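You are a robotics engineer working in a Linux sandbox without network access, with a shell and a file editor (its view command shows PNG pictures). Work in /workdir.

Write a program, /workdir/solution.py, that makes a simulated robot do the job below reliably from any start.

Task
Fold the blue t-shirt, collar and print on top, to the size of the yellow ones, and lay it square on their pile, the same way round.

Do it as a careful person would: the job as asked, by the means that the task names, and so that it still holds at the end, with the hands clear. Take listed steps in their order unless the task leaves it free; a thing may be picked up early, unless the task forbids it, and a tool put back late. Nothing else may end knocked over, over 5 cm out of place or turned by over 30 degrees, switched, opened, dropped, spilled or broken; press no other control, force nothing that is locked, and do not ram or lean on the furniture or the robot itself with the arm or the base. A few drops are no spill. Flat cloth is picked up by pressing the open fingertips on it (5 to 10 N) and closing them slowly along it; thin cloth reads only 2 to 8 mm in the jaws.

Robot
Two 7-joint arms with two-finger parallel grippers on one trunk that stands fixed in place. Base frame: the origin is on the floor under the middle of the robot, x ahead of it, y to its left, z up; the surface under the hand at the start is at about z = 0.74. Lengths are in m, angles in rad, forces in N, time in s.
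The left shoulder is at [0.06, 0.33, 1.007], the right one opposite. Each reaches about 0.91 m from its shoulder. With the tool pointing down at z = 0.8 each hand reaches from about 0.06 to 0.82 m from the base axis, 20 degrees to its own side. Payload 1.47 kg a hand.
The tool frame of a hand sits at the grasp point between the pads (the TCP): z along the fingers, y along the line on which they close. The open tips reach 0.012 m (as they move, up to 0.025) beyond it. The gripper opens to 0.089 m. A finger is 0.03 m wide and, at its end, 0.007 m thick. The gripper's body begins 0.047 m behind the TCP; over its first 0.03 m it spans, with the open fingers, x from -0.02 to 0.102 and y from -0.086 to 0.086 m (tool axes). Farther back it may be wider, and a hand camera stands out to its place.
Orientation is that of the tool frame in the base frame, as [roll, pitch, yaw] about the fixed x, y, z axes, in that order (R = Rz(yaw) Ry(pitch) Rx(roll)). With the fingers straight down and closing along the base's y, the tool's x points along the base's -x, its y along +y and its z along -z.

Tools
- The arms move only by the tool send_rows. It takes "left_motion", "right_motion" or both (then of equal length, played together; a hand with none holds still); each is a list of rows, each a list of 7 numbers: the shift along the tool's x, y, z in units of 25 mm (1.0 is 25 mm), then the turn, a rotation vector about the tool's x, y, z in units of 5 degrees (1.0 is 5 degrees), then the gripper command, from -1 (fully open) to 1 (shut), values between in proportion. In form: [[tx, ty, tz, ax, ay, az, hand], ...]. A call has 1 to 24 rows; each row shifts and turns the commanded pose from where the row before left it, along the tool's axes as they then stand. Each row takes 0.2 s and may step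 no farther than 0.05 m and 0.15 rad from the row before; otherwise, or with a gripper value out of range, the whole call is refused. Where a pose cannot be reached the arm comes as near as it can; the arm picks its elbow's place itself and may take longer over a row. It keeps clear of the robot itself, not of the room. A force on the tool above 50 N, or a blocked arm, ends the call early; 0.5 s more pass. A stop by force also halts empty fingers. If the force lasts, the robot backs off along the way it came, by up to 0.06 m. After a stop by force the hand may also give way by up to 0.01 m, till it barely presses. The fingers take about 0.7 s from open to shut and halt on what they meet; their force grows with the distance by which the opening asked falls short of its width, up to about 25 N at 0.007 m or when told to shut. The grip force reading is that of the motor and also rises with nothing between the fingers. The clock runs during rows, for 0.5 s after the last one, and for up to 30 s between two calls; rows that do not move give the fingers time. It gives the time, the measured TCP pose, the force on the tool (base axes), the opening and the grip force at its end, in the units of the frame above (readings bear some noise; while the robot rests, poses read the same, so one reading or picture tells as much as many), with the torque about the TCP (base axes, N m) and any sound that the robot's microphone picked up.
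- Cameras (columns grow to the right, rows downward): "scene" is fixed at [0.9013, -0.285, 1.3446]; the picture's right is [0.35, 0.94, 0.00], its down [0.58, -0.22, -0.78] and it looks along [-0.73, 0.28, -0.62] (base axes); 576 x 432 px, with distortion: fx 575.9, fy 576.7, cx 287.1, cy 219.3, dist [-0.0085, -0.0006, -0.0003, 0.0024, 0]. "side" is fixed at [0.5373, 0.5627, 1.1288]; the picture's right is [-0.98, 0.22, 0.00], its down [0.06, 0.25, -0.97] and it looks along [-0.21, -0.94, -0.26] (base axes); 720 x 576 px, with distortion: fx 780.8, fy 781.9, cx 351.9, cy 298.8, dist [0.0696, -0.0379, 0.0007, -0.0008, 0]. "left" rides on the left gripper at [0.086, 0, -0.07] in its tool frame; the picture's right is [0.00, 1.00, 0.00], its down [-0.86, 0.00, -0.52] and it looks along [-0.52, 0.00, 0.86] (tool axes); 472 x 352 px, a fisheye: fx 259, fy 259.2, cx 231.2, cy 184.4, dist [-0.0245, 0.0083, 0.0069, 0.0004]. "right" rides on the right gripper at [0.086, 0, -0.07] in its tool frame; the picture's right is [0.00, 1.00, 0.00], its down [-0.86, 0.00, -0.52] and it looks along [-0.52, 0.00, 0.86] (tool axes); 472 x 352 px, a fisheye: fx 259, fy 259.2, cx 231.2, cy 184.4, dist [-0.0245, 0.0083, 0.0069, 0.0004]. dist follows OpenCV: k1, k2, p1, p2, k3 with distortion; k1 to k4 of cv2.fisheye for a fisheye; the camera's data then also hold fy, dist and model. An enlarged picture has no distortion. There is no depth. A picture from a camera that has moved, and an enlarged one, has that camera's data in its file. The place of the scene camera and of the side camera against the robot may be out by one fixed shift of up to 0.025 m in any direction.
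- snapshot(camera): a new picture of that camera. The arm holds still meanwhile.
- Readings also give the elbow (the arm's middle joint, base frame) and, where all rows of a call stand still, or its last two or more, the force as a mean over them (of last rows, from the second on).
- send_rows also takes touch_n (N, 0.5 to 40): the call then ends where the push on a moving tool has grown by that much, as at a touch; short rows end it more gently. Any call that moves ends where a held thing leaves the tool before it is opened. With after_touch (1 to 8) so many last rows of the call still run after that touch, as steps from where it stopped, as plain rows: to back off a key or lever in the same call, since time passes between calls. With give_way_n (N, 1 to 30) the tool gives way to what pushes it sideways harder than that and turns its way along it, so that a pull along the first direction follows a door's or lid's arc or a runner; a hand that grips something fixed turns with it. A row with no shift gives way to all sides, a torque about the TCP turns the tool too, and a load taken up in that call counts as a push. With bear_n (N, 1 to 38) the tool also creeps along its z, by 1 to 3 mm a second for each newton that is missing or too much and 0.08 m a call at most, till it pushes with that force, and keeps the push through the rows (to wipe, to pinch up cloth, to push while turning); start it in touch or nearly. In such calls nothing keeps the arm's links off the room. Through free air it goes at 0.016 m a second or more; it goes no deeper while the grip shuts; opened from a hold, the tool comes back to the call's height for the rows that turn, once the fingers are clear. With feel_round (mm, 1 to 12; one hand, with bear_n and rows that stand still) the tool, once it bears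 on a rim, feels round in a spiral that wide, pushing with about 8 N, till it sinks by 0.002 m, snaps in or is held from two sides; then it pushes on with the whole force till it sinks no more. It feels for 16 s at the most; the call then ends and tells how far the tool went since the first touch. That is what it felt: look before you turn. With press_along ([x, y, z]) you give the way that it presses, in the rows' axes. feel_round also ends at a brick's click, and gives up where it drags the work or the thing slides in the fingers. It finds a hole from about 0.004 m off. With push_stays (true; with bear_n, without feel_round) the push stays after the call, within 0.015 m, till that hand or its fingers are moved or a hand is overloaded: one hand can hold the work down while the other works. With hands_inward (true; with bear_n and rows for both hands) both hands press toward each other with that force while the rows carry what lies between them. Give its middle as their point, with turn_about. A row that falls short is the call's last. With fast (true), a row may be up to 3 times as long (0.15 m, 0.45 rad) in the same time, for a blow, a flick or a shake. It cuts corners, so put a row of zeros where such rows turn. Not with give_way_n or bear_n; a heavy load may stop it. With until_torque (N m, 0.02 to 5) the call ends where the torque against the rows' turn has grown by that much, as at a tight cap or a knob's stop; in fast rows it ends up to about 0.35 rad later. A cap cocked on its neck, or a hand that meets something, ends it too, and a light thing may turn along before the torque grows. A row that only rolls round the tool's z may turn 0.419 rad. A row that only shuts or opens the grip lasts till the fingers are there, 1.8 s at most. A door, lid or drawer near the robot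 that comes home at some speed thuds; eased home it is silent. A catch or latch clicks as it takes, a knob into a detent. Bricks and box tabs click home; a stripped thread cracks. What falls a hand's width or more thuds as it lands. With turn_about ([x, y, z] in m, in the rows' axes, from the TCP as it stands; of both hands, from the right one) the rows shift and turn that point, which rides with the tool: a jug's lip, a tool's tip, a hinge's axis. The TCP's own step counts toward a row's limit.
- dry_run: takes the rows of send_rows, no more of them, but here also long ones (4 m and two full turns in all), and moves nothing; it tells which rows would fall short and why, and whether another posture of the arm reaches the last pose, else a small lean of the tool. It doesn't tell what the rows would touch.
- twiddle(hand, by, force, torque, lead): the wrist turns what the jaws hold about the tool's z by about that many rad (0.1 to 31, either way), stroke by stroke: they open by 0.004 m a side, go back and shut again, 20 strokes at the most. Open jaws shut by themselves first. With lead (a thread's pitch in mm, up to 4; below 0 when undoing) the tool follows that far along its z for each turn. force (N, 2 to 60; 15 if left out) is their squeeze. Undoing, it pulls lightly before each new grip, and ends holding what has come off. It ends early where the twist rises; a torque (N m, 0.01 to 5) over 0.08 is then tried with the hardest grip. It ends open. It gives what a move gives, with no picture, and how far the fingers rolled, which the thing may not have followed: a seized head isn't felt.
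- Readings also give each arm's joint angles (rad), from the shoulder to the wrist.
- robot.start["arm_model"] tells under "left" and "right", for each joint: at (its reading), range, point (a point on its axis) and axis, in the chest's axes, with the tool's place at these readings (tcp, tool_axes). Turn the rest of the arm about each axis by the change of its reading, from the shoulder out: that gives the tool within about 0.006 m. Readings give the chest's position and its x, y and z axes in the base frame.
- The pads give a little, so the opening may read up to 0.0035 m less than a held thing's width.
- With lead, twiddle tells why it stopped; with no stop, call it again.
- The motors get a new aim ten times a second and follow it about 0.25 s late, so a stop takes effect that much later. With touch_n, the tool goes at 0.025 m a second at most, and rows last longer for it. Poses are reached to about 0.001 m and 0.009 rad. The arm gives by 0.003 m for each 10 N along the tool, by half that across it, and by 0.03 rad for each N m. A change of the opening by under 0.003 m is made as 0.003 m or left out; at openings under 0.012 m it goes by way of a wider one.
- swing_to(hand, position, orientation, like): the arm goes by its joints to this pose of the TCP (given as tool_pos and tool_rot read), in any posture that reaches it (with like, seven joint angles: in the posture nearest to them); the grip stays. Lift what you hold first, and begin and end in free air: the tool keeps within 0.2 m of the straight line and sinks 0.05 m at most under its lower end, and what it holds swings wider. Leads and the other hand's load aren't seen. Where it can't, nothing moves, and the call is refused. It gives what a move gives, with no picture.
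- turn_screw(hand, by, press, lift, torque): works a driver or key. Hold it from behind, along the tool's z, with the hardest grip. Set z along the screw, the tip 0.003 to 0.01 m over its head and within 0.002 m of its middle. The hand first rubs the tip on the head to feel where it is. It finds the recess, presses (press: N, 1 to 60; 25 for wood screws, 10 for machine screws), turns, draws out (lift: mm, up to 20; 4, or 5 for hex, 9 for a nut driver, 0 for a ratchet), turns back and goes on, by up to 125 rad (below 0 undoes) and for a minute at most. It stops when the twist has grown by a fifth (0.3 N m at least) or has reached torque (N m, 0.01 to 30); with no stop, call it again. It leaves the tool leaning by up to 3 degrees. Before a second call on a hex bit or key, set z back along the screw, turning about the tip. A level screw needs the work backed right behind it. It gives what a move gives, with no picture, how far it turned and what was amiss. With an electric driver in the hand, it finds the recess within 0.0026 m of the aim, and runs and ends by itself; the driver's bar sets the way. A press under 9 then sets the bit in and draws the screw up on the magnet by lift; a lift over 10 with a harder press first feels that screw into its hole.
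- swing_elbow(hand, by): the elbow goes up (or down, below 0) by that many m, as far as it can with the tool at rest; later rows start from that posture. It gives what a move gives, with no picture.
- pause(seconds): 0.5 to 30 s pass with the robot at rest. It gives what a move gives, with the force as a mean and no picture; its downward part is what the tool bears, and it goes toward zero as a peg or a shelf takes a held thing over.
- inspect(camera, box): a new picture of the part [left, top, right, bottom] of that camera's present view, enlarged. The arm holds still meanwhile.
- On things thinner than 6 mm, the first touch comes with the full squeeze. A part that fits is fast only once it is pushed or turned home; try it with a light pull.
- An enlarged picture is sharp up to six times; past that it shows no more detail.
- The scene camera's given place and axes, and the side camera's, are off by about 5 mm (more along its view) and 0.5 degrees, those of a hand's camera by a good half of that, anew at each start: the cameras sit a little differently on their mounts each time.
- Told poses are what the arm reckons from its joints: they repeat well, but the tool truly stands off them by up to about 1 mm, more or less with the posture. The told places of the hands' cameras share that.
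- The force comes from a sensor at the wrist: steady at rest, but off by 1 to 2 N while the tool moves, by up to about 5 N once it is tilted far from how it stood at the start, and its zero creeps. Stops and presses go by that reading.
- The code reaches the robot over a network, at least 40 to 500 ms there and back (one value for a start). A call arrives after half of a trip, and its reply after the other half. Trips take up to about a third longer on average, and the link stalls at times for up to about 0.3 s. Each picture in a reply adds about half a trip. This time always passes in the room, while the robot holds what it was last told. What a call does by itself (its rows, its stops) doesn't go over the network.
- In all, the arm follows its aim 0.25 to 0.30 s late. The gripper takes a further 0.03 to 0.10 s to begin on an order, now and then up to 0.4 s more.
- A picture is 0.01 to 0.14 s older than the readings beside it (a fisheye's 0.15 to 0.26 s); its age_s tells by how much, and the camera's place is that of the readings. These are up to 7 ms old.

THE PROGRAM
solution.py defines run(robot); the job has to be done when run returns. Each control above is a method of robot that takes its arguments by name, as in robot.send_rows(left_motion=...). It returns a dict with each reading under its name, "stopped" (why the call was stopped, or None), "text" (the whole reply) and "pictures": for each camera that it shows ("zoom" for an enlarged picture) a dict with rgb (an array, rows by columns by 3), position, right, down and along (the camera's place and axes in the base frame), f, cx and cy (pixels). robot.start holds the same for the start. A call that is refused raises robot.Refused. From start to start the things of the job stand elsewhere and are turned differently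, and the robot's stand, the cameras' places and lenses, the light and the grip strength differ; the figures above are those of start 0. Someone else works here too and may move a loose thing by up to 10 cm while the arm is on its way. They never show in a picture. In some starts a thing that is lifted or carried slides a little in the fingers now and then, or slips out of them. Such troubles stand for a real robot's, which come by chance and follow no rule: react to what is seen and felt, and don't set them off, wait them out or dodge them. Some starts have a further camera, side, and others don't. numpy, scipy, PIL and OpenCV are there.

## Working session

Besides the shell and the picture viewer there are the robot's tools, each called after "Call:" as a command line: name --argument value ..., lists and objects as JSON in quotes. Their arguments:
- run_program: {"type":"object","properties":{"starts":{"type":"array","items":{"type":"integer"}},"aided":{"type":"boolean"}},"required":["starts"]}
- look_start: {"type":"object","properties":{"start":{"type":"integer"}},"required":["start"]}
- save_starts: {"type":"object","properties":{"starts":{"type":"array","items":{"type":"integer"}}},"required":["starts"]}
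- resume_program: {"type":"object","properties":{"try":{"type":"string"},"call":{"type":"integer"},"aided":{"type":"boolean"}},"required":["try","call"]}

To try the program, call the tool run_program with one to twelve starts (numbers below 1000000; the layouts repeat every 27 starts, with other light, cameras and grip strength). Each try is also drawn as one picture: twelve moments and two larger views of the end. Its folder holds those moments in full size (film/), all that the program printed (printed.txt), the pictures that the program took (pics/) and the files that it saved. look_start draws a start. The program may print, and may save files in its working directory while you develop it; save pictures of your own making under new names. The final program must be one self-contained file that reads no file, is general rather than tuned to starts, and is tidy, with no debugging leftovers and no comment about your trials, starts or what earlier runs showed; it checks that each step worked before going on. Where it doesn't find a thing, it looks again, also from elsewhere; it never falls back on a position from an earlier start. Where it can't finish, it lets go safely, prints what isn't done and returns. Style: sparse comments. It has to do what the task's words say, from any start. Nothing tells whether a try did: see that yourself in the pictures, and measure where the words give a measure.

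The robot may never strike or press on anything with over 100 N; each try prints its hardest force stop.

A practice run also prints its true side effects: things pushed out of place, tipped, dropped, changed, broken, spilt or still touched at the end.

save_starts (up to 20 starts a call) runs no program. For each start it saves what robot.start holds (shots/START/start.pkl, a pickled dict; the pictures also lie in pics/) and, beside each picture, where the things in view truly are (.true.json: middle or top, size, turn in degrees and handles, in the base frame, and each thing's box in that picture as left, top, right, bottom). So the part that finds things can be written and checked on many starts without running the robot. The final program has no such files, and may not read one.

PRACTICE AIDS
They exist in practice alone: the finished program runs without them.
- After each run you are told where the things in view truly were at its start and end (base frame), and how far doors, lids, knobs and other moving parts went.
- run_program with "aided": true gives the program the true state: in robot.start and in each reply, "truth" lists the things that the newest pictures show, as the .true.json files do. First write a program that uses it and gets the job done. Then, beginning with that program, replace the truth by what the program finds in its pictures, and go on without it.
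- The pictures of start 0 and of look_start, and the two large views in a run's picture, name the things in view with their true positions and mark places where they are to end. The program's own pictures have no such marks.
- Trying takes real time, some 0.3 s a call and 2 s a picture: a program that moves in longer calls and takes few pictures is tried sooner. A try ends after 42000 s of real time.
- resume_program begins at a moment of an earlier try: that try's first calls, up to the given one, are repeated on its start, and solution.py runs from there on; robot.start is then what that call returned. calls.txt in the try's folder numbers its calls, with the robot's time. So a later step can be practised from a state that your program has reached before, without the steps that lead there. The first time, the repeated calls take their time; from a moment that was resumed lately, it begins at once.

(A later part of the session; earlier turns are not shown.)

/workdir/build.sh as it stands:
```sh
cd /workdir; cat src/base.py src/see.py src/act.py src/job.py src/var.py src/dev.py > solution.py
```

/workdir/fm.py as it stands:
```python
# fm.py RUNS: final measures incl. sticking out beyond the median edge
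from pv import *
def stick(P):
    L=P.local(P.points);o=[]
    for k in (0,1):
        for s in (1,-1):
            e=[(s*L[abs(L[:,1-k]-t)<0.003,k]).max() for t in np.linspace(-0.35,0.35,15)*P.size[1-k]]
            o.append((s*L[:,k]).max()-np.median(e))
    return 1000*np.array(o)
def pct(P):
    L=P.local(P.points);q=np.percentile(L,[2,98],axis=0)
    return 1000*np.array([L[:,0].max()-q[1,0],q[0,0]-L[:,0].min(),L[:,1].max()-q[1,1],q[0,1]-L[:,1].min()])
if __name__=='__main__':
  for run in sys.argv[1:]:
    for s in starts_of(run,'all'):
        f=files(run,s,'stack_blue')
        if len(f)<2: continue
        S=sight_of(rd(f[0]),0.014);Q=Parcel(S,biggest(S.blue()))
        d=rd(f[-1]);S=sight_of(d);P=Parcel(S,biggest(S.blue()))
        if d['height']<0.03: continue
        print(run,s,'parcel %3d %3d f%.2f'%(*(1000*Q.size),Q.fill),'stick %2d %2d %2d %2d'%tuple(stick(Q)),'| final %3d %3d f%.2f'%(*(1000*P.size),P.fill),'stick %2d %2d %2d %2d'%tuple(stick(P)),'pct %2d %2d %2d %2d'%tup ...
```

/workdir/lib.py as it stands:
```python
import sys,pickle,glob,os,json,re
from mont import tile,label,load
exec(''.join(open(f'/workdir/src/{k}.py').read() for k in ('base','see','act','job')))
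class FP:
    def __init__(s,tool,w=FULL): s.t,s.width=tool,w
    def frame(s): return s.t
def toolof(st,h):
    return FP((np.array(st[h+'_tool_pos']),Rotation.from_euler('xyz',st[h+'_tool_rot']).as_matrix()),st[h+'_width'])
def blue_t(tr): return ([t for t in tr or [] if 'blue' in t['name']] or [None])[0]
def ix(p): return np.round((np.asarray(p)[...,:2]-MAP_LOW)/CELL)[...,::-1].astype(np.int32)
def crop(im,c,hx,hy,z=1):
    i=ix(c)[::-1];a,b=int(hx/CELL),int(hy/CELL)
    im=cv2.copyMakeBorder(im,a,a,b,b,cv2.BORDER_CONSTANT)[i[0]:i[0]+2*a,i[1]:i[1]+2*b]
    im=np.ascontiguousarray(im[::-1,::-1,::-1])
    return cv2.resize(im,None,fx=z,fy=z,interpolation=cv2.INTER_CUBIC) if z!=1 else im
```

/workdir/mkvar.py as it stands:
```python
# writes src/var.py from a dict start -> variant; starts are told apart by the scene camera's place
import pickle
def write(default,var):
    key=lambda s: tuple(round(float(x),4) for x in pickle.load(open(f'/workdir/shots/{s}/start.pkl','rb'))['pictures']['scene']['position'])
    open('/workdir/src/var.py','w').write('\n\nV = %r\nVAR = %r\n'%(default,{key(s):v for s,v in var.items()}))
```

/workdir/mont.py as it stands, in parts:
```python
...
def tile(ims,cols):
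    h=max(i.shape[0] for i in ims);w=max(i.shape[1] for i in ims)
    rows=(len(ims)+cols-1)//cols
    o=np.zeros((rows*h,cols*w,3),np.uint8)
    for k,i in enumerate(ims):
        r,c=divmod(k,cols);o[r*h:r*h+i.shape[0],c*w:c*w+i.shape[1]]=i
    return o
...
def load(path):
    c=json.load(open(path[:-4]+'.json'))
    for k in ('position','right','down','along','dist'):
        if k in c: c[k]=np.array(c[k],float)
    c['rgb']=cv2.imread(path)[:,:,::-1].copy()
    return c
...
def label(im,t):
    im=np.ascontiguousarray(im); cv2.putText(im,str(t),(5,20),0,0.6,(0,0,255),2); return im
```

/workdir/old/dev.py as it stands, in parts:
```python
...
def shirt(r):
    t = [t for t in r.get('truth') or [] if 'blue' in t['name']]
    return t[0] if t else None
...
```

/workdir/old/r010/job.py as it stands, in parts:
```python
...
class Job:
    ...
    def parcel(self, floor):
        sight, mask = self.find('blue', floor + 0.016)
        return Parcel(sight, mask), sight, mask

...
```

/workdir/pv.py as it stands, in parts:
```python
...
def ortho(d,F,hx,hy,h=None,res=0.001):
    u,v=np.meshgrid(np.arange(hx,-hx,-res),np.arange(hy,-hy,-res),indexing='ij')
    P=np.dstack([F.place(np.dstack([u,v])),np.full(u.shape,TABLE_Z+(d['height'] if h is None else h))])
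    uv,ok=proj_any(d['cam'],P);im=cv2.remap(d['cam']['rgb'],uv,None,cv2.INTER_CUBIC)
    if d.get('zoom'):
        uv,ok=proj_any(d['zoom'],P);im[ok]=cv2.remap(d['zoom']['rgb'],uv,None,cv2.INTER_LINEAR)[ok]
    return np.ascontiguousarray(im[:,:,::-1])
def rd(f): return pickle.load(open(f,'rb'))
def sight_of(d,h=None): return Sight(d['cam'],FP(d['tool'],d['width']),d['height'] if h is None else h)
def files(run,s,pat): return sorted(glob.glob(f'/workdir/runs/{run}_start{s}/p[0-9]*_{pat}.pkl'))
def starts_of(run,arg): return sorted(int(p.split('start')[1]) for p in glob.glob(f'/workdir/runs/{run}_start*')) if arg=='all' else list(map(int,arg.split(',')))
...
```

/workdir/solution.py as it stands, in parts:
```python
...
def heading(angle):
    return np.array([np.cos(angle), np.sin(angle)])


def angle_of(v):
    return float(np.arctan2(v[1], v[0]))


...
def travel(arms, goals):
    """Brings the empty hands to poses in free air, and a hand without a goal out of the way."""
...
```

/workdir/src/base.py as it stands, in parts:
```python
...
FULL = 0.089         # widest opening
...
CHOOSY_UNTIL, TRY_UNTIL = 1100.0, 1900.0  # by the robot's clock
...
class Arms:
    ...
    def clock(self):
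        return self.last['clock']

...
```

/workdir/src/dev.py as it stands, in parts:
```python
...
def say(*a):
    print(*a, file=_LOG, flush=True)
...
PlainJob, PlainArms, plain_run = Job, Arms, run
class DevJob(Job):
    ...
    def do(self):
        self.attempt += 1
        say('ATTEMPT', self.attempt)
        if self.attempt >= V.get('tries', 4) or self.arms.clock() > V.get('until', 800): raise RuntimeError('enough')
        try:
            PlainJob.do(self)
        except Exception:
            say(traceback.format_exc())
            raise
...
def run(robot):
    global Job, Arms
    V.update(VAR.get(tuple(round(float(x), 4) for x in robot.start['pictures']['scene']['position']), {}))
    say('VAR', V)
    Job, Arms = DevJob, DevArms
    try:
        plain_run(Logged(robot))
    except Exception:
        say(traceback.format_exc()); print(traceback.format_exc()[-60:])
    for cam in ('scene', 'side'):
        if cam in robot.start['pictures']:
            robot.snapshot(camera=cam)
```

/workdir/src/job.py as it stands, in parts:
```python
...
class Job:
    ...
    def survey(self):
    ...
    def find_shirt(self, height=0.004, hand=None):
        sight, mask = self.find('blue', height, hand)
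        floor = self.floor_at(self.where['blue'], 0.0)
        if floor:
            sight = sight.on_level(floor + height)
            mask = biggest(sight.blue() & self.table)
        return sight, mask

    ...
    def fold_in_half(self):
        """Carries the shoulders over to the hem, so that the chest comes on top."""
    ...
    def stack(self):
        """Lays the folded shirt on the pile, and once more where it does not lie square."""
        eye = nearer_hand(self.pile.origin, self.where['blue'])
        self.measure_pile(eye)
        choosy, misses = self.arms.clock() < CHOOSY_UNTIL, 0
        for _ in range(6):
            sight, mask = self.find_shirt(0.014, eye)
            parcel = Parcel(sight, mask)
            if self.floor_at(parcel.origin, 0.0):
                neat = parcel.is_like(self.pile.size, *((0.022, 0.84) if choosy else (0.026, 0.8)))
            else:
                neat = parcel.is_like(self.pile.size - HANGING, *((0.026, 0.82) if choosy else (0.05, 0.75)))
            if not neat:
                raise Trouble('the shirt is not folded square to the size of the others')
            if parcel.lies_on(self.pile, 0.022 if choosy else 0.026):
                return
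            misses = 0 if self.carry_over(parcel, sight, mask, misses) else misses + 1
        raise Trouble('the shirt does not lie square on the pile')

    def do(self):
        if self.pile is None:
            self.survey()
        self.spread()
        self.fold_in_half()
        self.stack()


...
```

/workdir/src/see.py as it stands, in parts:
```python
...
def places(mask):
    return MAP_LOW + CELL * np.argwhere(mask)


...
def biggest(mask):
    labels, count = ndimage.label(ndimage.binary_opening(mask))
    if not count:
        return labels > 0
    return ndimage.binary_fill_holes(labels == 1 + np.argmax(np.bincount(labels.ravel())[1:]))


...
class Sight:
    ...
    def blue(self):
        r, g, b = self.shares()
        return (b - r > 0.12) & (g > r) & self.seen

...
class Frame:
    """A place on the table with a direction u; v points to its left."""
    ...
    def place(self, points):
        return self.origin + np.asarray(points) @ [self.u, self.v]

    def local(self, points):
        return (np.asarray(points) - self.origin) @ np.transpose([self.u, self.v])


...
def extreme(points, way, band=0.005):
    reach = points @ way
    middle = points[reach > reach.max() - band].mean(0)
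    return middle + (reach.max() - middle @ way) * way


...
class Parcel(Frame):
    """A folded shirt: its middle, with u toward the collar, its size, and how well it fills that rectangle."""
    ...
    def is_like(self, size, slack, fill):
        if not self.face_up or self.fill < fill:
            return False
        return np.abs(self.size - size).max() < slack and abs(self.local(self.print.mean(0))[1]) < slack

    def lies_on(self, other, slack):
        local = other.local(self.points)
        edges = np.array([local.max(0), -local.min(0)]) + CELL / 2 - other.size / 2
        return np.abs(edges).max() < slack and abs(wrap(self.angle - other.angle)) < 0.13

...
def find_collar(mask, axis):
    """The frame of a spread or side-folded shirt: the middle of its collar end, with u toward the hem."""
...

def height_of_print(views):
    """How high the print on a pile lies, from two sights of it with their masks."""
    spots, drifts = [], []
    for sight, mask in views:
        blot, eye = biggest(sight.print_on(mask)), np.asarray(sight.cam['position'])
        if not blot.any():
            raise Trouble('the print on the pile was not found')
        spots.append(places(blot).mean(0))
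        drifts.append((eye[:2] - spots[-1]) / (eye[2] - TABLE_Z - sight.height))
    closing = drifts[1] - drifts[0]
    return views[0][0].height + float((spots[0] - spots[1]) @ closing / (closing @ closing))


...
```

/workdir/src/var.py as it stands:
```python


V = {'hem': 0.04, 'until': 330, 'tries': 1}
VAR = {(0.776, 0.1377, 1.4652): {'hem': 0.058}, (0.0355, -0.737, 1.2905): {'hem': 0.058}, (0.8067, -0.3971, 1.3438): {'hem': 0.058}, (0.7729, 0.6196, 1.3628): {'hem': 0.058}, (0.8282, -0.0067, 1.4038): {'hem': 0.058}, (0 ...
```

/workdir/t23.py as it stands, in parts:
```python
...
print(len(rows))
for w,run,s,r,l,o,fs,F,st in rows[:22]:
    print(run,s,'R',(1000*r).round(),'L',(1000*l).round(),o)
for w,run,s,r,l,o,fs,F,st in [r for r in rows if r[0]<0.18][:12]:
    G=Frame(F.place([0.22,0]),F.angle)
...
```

View /workdir/v/a.png

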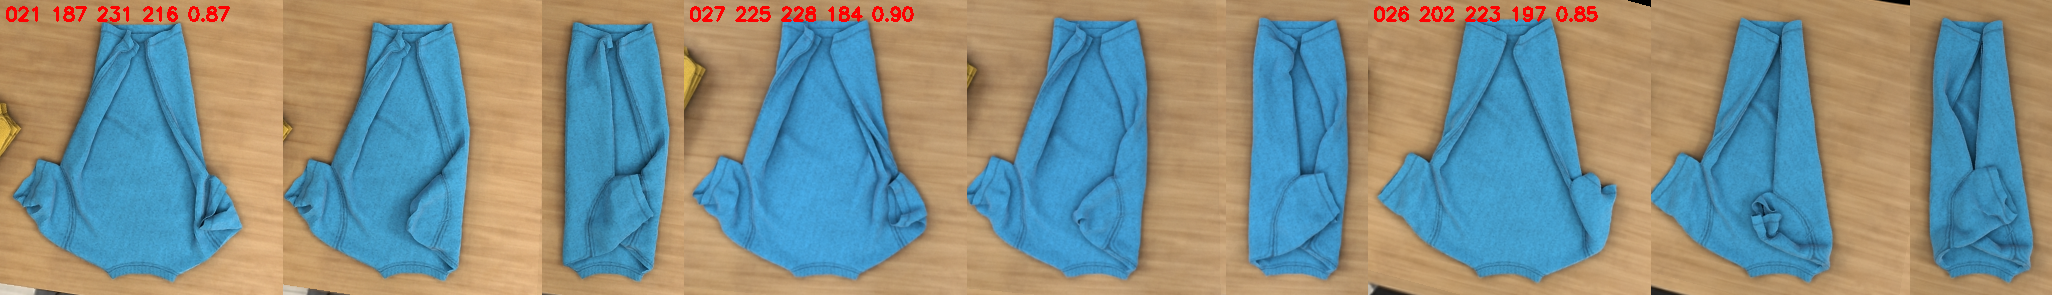

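```bash
cd /workdir && sed -i 's/\[r for r in rows if r\[0\]<0.18\]\[:12\]/rows[2:14]/; s/^for w,run,s,r,l,o,fs,F,st in rows\[:22\]:/for w,run,s,r,l,o,fs,F,st in []:/' t23.py && python3 t23.py; python3 - <<'E'
from pv import *
def dd(f,h):
    c=load(f);R=np.array([-0.857*c['down']-0.515*c['along'],c['right'],-0.515*c['down']+0.857*c['along']]).T
    return dict(cam=c,tool=(c['position']-R@[0.086,0,-0.07],R),width=FULL,height=h)
ims=[]
for k in (70,83,95):
    d=dd(glob.glob(f'runs/028_start313/pics/{k:03d}_*.png')[0],0.004);m=biggest(sight_of(d).blue());F,_=find_collar(m,0.1)
    top=F.local(places(m));top=top[top[:,0]<0.25];print([extreme(top,np.array([0.,k])).round(3) for k in (-1,1)])
    ims.append(ortho(d,Frame(F.place([.22,0]),F.angle),0.25,0.24,res=0.0017))
a=cv2.imread('v/a.png');b=label(np.hstack(ims),'028 313');b=cv2.copyMakeBorder(b,0,0,0,a.shape[1]-b.shape[1],0)
cv2.imwrite('v/a.png',np.vstack([a,b]))
E
```

```text
87
[array([ 0.152, -0.166]), array([0.155, 0.21 ])]
[array([ 0.067, -0.091]), array([0.151, 0.212])]
[array([ 0.063, -0.09 ]), array([0.141, 0.081])]
```

View /workdir/v/a.png

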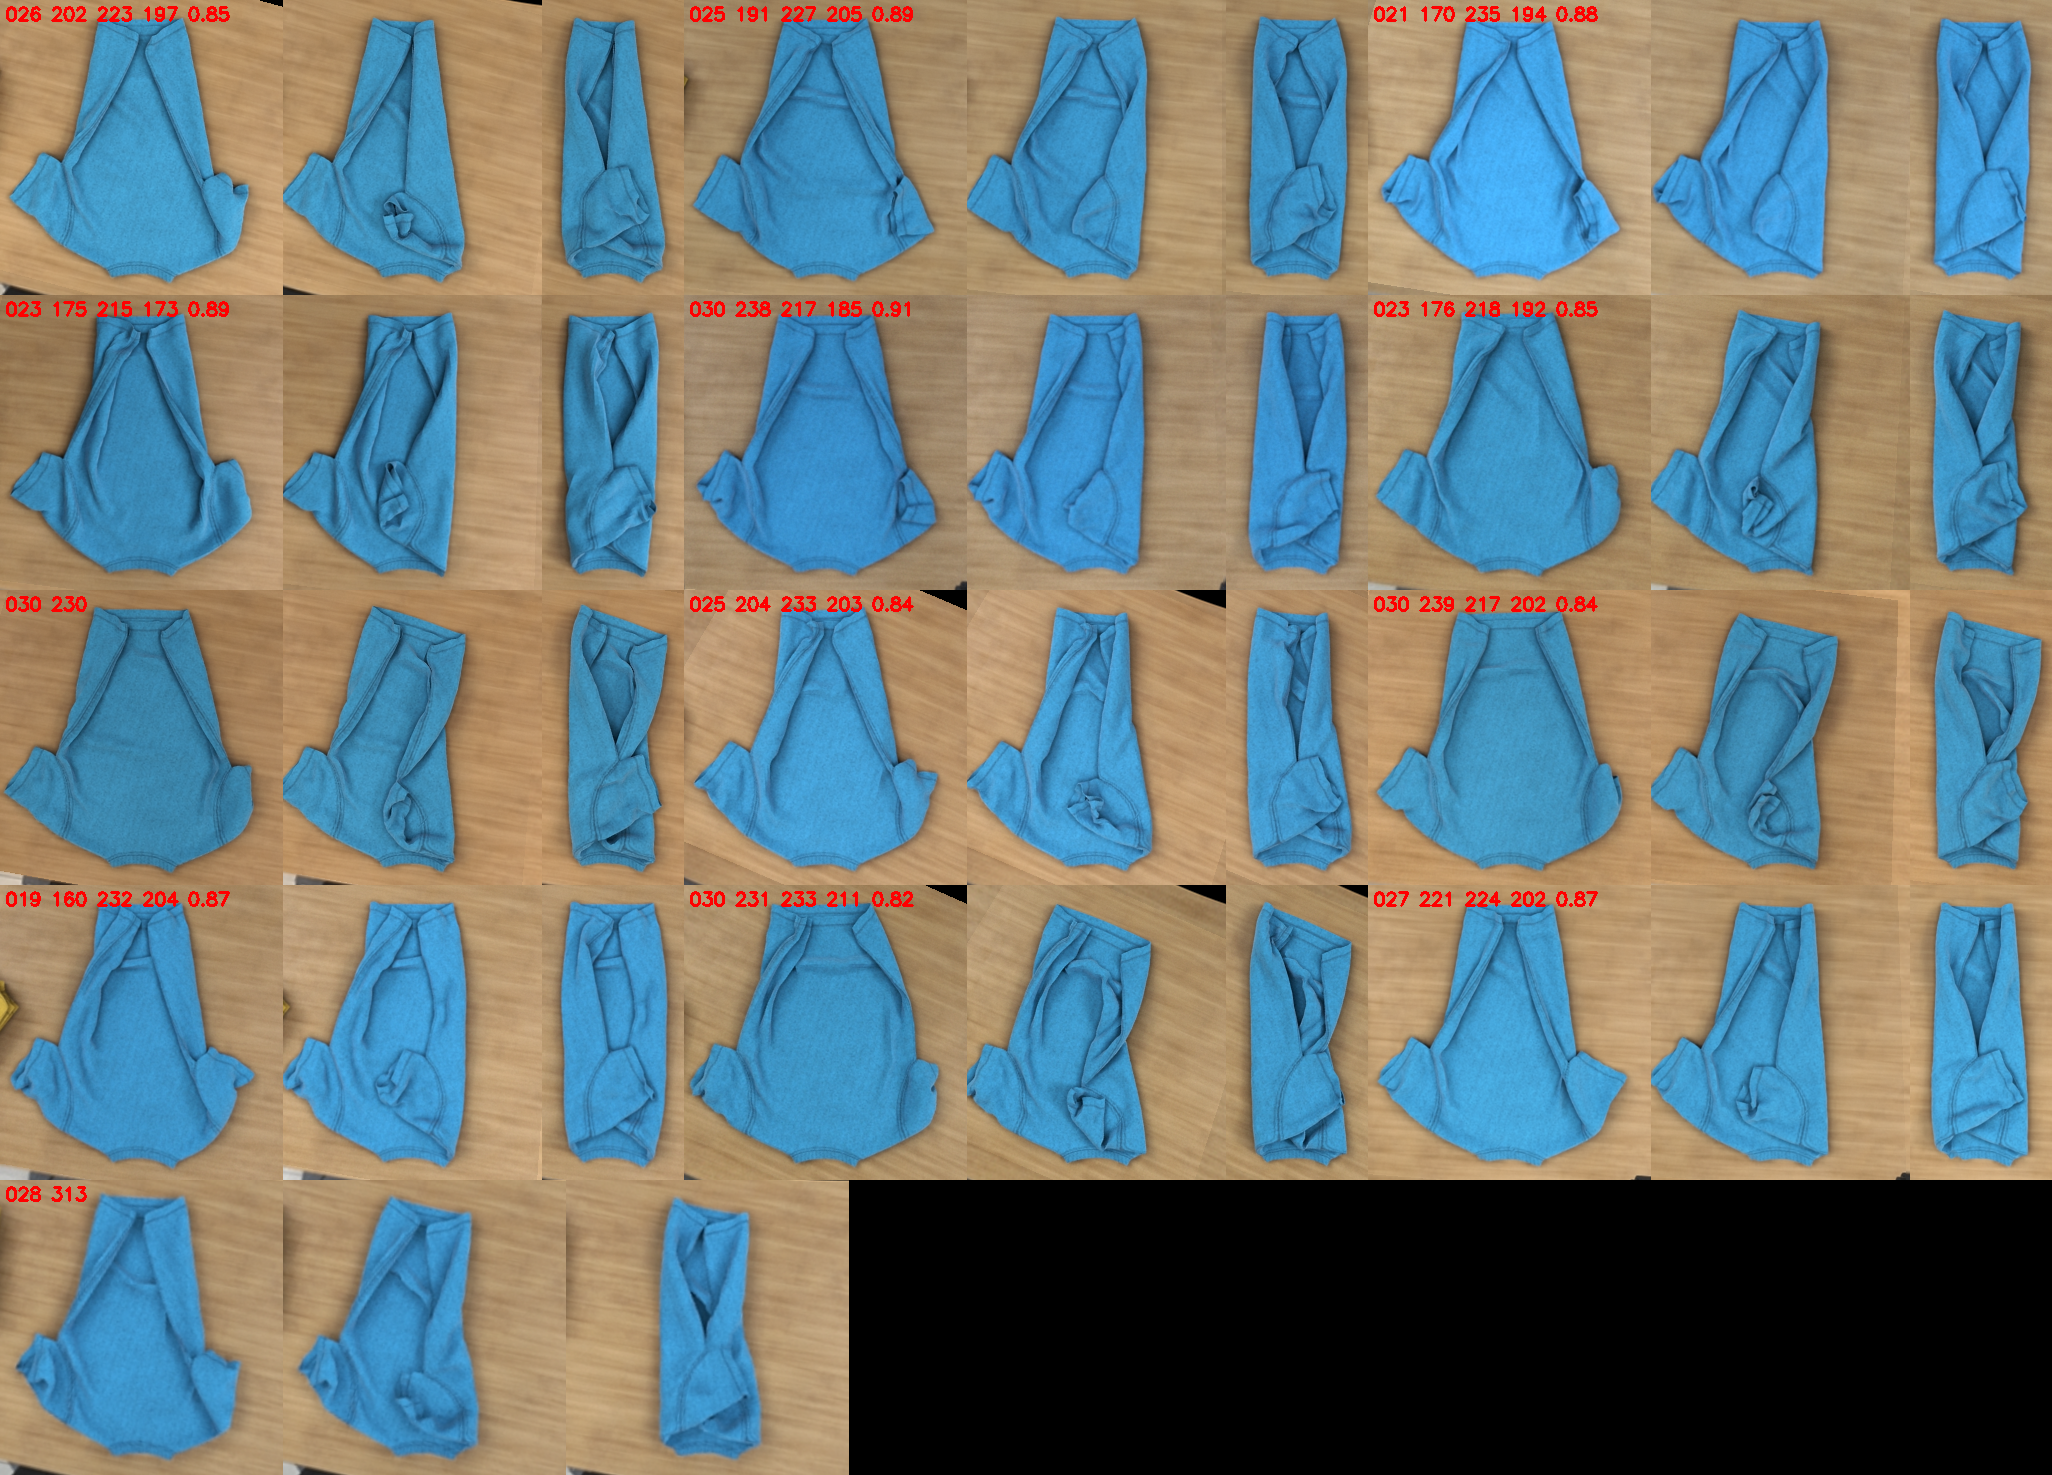

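```bash
cd /workdir && for t in 030_start230 030_start231 030_start239; do grep -n "lay_by_hem" runs/$t/log.txt | tail -1 | cut -c1-90; n=$(grep "lay_by_hem send" runs/$t/log.txt | tail -1 | awk '{print $1}'); grep -E "^ *($n|$((n+1)))[^0-9]" runs/$t/calls.txt | cut -c1-150; done; sed -n '38,56p' runs/028_start313/calls.txt | cut -c1-110; grep -n "end = shirt.place" -B4 -A3 src/job.py
```

```text
48: 51 lay_by_hem send_[7] t=109.7 real=14 L 0.752 -0.066 0.901 w0.0352 F1 q-2.2,-1.2,1.1 
51 109.7 s send_rows
52 114.5 s send_rows
48: 51 lay_by_hem send_[7] t=129.5 real=23 L 0.714 -0.232 0.896 w0.0349 F1 q0.6,1.2,1.9 | 
51 129.5 s send_rows
52 135.4 s send_rows
47: 50 lay_by_hem send_[7] t=118.4 real=15 L 0.714 -0.061 0.900 w0.0352 F1 q0.6,1.0,1.4 | 
50 118.4 s send_rows
51 123.5 s send_rows
38 75.2 s snapshot
39 76.6 s send_rows
40 79.4 s send_rows
41 82.4 s send_rows
42 84.1 s send_rows
43 86.7 s send_rows
44 90.8 s send_rows
45 93.8 s send_rows
46 95.9 s send_rows
47 98.9 s send_rows
48 102.8 s send_rows
49 104.9 s send_rows
50 109.3 s send_rows
51 110.8 s swing_to
52 112.2 s swing_to
53 113.4 s pause
54 113.5 s snapshot
55 116.3 s send_rows
56 117.7 s send_rows
288-                return shirt, sight, mask
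289-            (u, v), s = flap, np.sign(flap[1])
290-            drawn_out = np.interp(abs(v), [0.16, 0.185, 0.205, 0.235], [0.15, 0.18, 0.209, 0.219])
291-            start = shirt.place([u, v - s * (0.009 + 0.005 * misses)])
292:            end = shirt.place([np.clip(0.106 + s * 0.006, u - 0.05, u) if u < 0.25 else u, s * (2 * line - drawn_out)])
293-            hand = nearer_hand(start, end)
294-            if not self.pinch({hand: Pose(start, yaw_for(hand, start, shirt.v, shirt.u), None, 0.032)}, sight, mask):
295-                misses += 1
```

```bash
cd /workdir && python3 - <<'E'
def edit(p,pairs):
    s=open(p).read()
    for a,b in pairs:
        assert s.count(a)==1,(a,s.count(a))
        s=s.replace(a,b)
    open(p,'w').write(s)
edit('src/see.py',[("def height_of_print(views):",'''def landing(flap, line):
    """Where to lay a flap down. An open sleeve goes toward the collar; a tucked one would drag the side along."""
    (u, v), side = flap, np.sign(flap[1])
    drawn_out = np.interp(abs(v), [0.16, 0.185, 0.205, 0.235], [0.15, 0.18, 0.209, 0.219])
    if u < 0.25 and abs(v) > 0.2:
        u = np.clip(0.106 + side * 0.006, u - 0.05, u)
    elif u > 0.105:
        u = max(u, 0.14)
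    return u, side * (2 * line - drawn_out)


def height_of_print(views):''')])
edit('src/job.py',[("""            (u, v), s = flap, np.sign(flap[1])
            drawn_out = np.interp(abs(v), [0.16, 0.185, 0.205, 0.235], [0.15, 0.18, 0.209, 0.219])
            start = shirt.place([u, v - s * (0.009 + 0.005 * misses)])
            end = shirt.place([np.clip(0.106 + s * 0.006, u - 0.05, u) if u < 0.25 else u, s * (2 * line - drawn_out)])
""","""            s = np.sign(flap[1])
            start, end = shirt.place([flap - [0, s * (0.009 + 0.005 * misses)], landing(flap, line)])
""")])
edit('src/dev.py',[("""        try:
            PlainJob.do(self)
""","""        try:
            if V.get('resume') and self.attempt == 0:
                travel(self.arms, {})
                self.survey()
                p = places(self.find_shirt()[1])
                self.room, self.heaped = Frame(p.mean(0), angle_of(extreme(p, heading(0.1), 0.06) - p.mean(0))), False
                say('ROOM [] 0\\nROOM [] %.0f' % np.degrees(self.room.angle))
                self.fold_in_half()
                return self.stack()
            PlainJob.do(self)
"""),
("    V.update(VAR.get(tuple(round(float(x), 4) for x in robot.start['pictures']['scene']['position']), {}))\n","    if VAR: V.update(VAR.get(tuple(round(float(x), 4) for x in robot.start['pictures']['scene']['position']), {}))\n"),
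("        if cam in robot.start['pictures']:","        if cam in robot.start.get('pictures', {}):")])
open('src/var.py','w').write("\n\nV = {'until': 700, 'tries': 1, 'resume': 1}\nVAR = {}\n")
E
sh build.sh; python3 -c "import ast;ast.parse(open('solution.py').read())"
```

```text
(no output)
```

Call:
resume_program --try "030_start231" --call 51 --aided true

```text
start 231: the program ran to its end; ended at 319 s after 85 calls; force stops 0; side effects: none; picture: runs/031_start231/film.png
truly, at the start (base frame, m): blue t-shirt middle [0.542, -0.26, 0.772], its own corners (two of the hem, then the upper outer ends) [[0.464, -0.242, 0.741], [0.536, -0.255, 0.741], [0.561, -0.368, 0.741], [0.51, -0.171, 0.741]], the middle of its top edge [0.616, -0.305, 0.745], 21% lying open; folded yellow t-shirt middle [0.423, -0.033, 0.771], turned -79.0 degrees; folded yellow t-shirt middle [0.434, -0.021, 0.75], turned -81.0 degrees
truly, at the end (base frame, m): blue t-shirt middle [0.409, -0.022, 0.797], its own corners (two of the hem, then the upper outer ends) [[0.463, 0.008, 0.791], [0.472, -0.06, 0.787], [0.428, -0.007, 0.792], [0.449, -0.037, 0.789]], the middle of its top edge [0.53, 0.008, 0.783], 27% lying open
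The blue t-shirt lies folded on the pile.
```

Call:
resume_program --try "028_start313" --call 49 --aided true

```text
start 313: the program ran to its end; ended at 264 s after 81 calls; force stops 0; side effects: none; picture: runs/032_start313/film.png
truly, at the start (base frame, m): blue t-shirt middle [0.556, -0.053, 0.772], its own corners (two of the hem, then the upper outer ends) [[0.485, -0.089, 0.741], [0.548, -0.052, 0.741], [0.641, -0.123, 0.741], [0.474, -0.005, 0.741]], the middle of its top edge [0.642, -0.04, 0.745], 21% lying open; folded yellow t-shirt middle [0.568, 0.178, 0.771], turned -80.0 degrees; folded yellow t-shirt middle [0.579, 0.19, 0.75], turned -82.0 degrees
truly, at the end (base frame, m): blue t-shirt middle [0.563, 0.174, 0.796], its own corners (two of the hem, then the upper outer ends) [[0.645, 0.224, 0.784], [0.627, 0.19, 0.789], [0.581, 0.183, 0.811], [0.593, 0.169, 0.799]], the middle of its top edge [0.673, 0.188, 0.783], 28% lying open
The blue t-shirt lies folded on the pile.
```

Call:
resume_program --try "030_start239" --call 50 --aided true

```text
start 239: the program ran to its end; ended at 308 s after 89 calls; force stops 0; side effects: none; picture: runs/033_start239/film.png
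truly, at the start (base frame, m): blue t-shirt middle [0.533, 0.027, 0.772], its own corners (two of the hem, then the upper outer ends) [[0.462, -0.007, 0.741], [0.526, 0.028, 0.741], [0.616, -0.045, 0.741], [0.453, 0.077, 0.741]], the middle of its top edge [0.619, 0.038, 0.745], 21% lying open; folded yellow t-shirt middle [0.496, 0.275, 0.771], turned -64.0 degrees; folded yellow t-shirt middle [0.503, 0.28, 0.75], turned -66.0 degrees
truly, at the end (base frame, m): blue t-shirt middle [0.484, 0.272, 0.798], its own corners (two of the hem, then the upper outer ends) [[0.509, 0.317, 0.787], [0.567, 0.26, 0.792], [0.478, 0.285, 0.793], [0.54, 0.258, 0.797]], the middle of its top edge [0.591, 0.32, 0.783], 27% lying open
The blue t-shirt lies folded on the pile.
```

```bash
cd /workdir; cat > t24.py <<'E'
from pv import *
ims=[]
for a in sys.argv[1:]:
    run,s=a.split(':');s=int(s)
    fs=files(run,s,'fold_sides_blue');st=files(run,s,'stack_blue')
    m=biggest(sight_of(rd(fs[0])).blue());p=places(m);F,_=find_collar(m,angle_of(extreme(p,heading(.1),.06)-p.mean(0)));G=Frame(F.place([0.22,0]),F.angle)
    row=[ortho(rd(f),G,0.25,hy,res=0.0016) for f,hy in zip([fs[0],fs[1],fs[-1]],(0.24,0.22,0.12))]
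    for f in (st[0],st[-1]):
        S=sight_of(rd(f));row.append(ortho(rd(f),Parcel(S,biggest(S.blue())),0.25*.625,0.125,res=0.001))
    ims.append(label(np.hstack([r[:312] for r in row]),a))
cv2.imwrite('v/a.png',tile(ims,1))
E
for r in 031 032 033; do python3 ms.py $r; python3 fm.py $r; done; python3 t24.py 031:231 032:313 033:239
```

```text
   231(15) strip 133 161 145 142 152 155 | parcel 233x176 f0.86 137 175 162 | final 235x189 f0.86 a  5 171 185 159 out far 12 near -4 left 14 right -7
031 231 parcel 233 177 f0.86 stick  6  0  1  5 | final 232 187 f0.87 stick  4  3  3  2 pct  9  9  7  9
   313(16) strip 167 170 165 162 158 139 | parcel 223x183 f0.90 168 182 183 | final 217x210 f0.87 a  0 205 199 188 out far -4 near -5 left 11 right  9
032 313 parcel 225 184 f0.90 stick  8  1  2  1 | final 214 207 f0.88 stick  5  1  5  5 pct 10  6  9 10
   239(23) strip 127 145 143 151 157 157 | parcel 231x176 f0.86 143 175 167 | final 230x192 f0.87 a  2 180 190 169 out far  1 near  3 left  0 right  3
033 239 parcel 231 176 f0.86 stick 11  1  1  4 | final 227 190 f0.87 stick  6  1  3  4 pct 10  7  6  9
```

View /workdir/v/a.png

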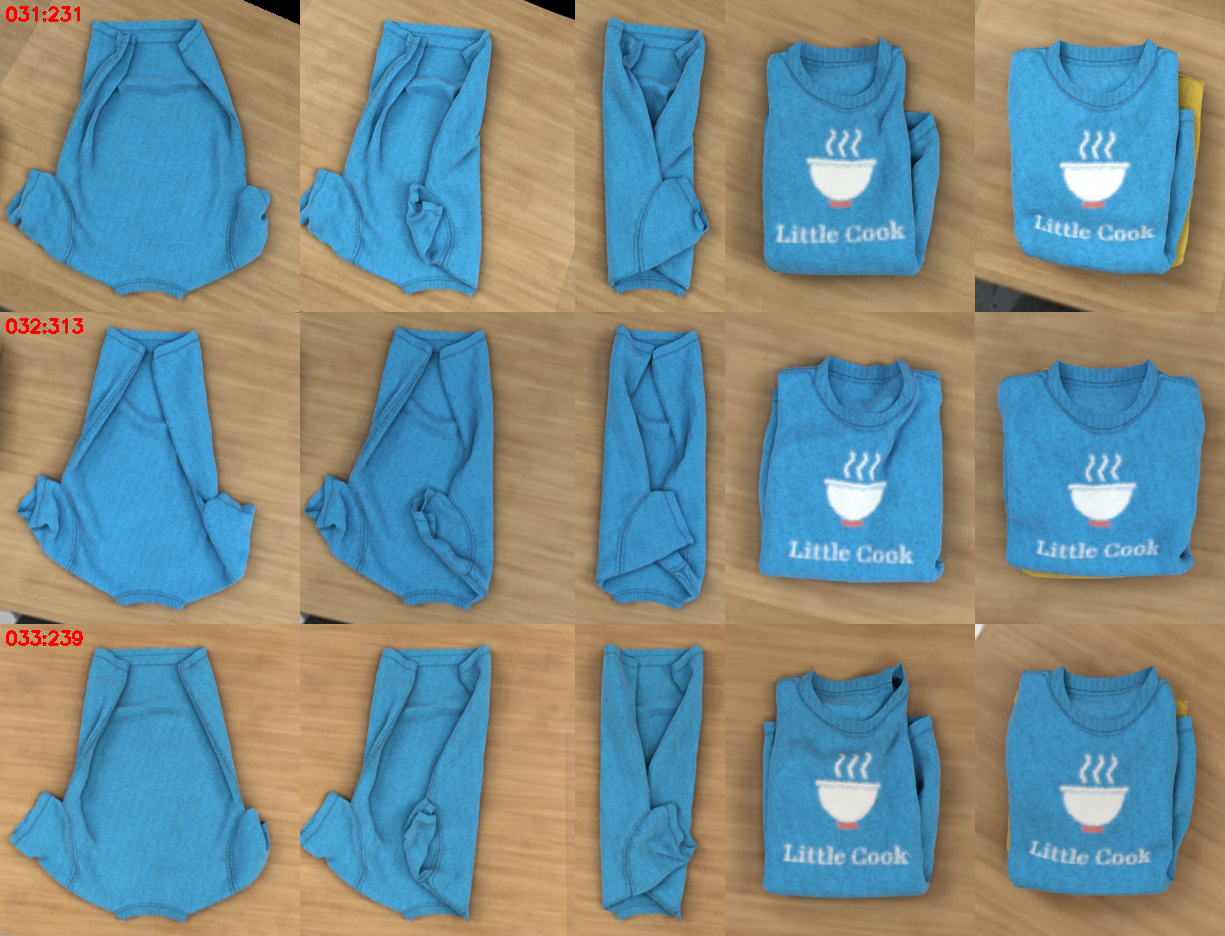

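```bash
cd /workdir && python3 - <<'E'
def edit(p,pairs):
    s=open(p).read()
    for a,b in pairs:
        assert s.count(a)==1,(a,s.count(a))
        s=s.replace(a,b)
    open(p,'w').write(s)
edit('src/see.py',[("[0.15, 0.18, 0.209, 0.219]","[0.158, 0.178, 0.209, 0.219]"),
("    def lies_on(self, other, slack):",'''    def sticking_out(self):
        """How far any part reaches beyond the edge that it lies on."""
        local, reach = self.local(self.points).T, []
        for along, across in (local, local[::-1]):
            bands = [along[np.abs(across - t) < 0.003] for t in np.linspace(-0.35, 0.35, 15) * np.ptp(across)]
            reach += [(s * along).max() - np.median([(s * band).max() for band in bands]) for s in (-1, 1)]
        return max(reach)

    def lies_on(self, other, slack):''')])
edit('src/job.py',[("""        choosy, misses = self.arms.clock() < CHOOSY_UNTIL, 0
""","""        choosy, misses = self.arms.clock() < CHOOSY_UNTIL, 0
        slack = 0.022 if choosy else 0.025
"""),
("neat = parcel.is_like(self.pile.size, *((0.022, 0.84) if choosy else (0.026, 0.8)))","neat = parcel.is_like(self.pile.size, slack, 0.84 if choosy else 0.8) and parcel.sticking_out() < 0.015"),
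("parcel.lies_on(self.pile, 0.022 if choosy else 0.026)","parcel.lies_on(self.pile, slack)")])
E
python3 - <<'E'
from pv import *
o=[]
for run in ('023','025','026','027','030','031','032','033'):
    for s in starts_of(run,'all'):
        f=files(run,s,'stack_blue')
        if f and rd(f[-1])['height']>0.03:
            S=sight_of(rd(f[-1]));o.append(round(1000*Parcel(S,biggest(S.blue())).sticking_out()))
print(sorted(o))
print(landing(np.array([.135,-.225]),.0735),landing(np.array([.12,-.188]),.0735),landing(np.array([.09,-.18]),.0735),landing(np.array([.41,.158]),.0735))
E
```

```text
[4, 4, 4, 4, 5, 5, 5, 5, 5, 6, 6, 6, 6, 6, 6, 6, 6, 7, 7, 7, 7, 7, 7, 7, 8, 8, 8, 8, 8, 8, 8, 8, 9, 9, 9, 9, 9, 10, 10, 10, 10, 10, 11, 11, 12, 12, 12, 12, 13, 13, 26]
(np.float64(0.09999999999999999), np.float64(0.06866666666666668)) (0.14, np.float64(0.035650000000000015)) (np.float64(0.09), np.float64(0.026999999999999996)) (np.float64(0.41), np.float64(-0.01100000000000001))
```

Call:
save_starts --starts '[240,241,242,243,244,245,246,247,248,249,250,251]'

```text
shots/240: start.pkl, pics/000_scene.true.json, pics/000_right.true.json, pics/000_left.true.json, pics/000_side.true.json
shots/241: start.pkl, pics/000_scene.true.json, pics/000_right.true.json, pics/000_left.true.json, pics/000_side.true.json
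shots/242: start.pkl, pics/000_scene.true.json, pics/000_right.true.json, pics/000_left.true.json, pics/000_side.true.json
shots/243: start.pkl, pics/000_scene.true.json, pics/000_right.true.json, pics/000_left.true.json, pics/000_side.true.json
shots/244: start.pkl, pics/000_scene.true.json, pics/000_right.true.json, pics/000_left.true.json, pics/000_side.true.json
shots/245: start.pkl, pics/000_scene.true.json, pics/000_right.true.json, pics/000_left.true.json, pics/000_side.true.json
shots/246: start.pkl, pics/000_scene.true.json, pics/000_right.true.json, pics/000_left.true.json, pics/000_side.true.json
shots/247: start.pkl, pics/000_scene.true.json, pics/000_right.true.json, pics/000_left.true.json, pics/000_side.true.json
shots/248: start.pkl, pics/000_scene.true.json, pics/000_right.true.json, pics/000_left.true.json, pics/000_side.true.json
shots/249: start.pkl, pics/000_scene.true.json, pics/000_right.true.json, pics/000_left.true.json, pics/000_side.true.json
shots/250: start.pkl, pics/000_scene.true.json, pics/000_right.true.json, pics/000_left.true.json, pics/000_side.true.json
shots/251: start.pkl, pics/000_scene.true.json, pics/000_right.true.json, pics/000_left.true.json, pics/000_side.true.json
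```

```bash
cd /workdir && python3 - <<'E'
import mkvar
F=[('lay_by_ends',1,3,['left']),('lay_by_ends',1,2,['right']),('lay_by_hem',1,3,['left']),('lay_by_hem',1,2,['right']),('lay_by_hem',1,3,['left','right']),
('fold_sides',1,3,['right','left']),('fold_in_half',1,4,['right']),('fold_in_half',1,2,['left']),('follow_way',1,4,['left']),('follow_way',1,3,['left','right']),'final','strip']
mkvar.write({'until':900,'tries':5},{240+k:{'fault':f} for k,f in enumerate(F)})
E
sh build.sh; cp -r src old/src_034; timeout 400 python3 fake5.py 0 2>&1 | tail -2 | cut -c1-200
```

```text
0 room 0.60 -0.21   0 e0.084 p0.040 ends:l0.0r0.0/25 room 0.70 -0.15   5 e0.063 p0.040 _hem:l0.0r0.0/116 ides:r0.0 ides:r0.0 half:l0.2r0.2/69 over:l0.2r0.2/47 
```

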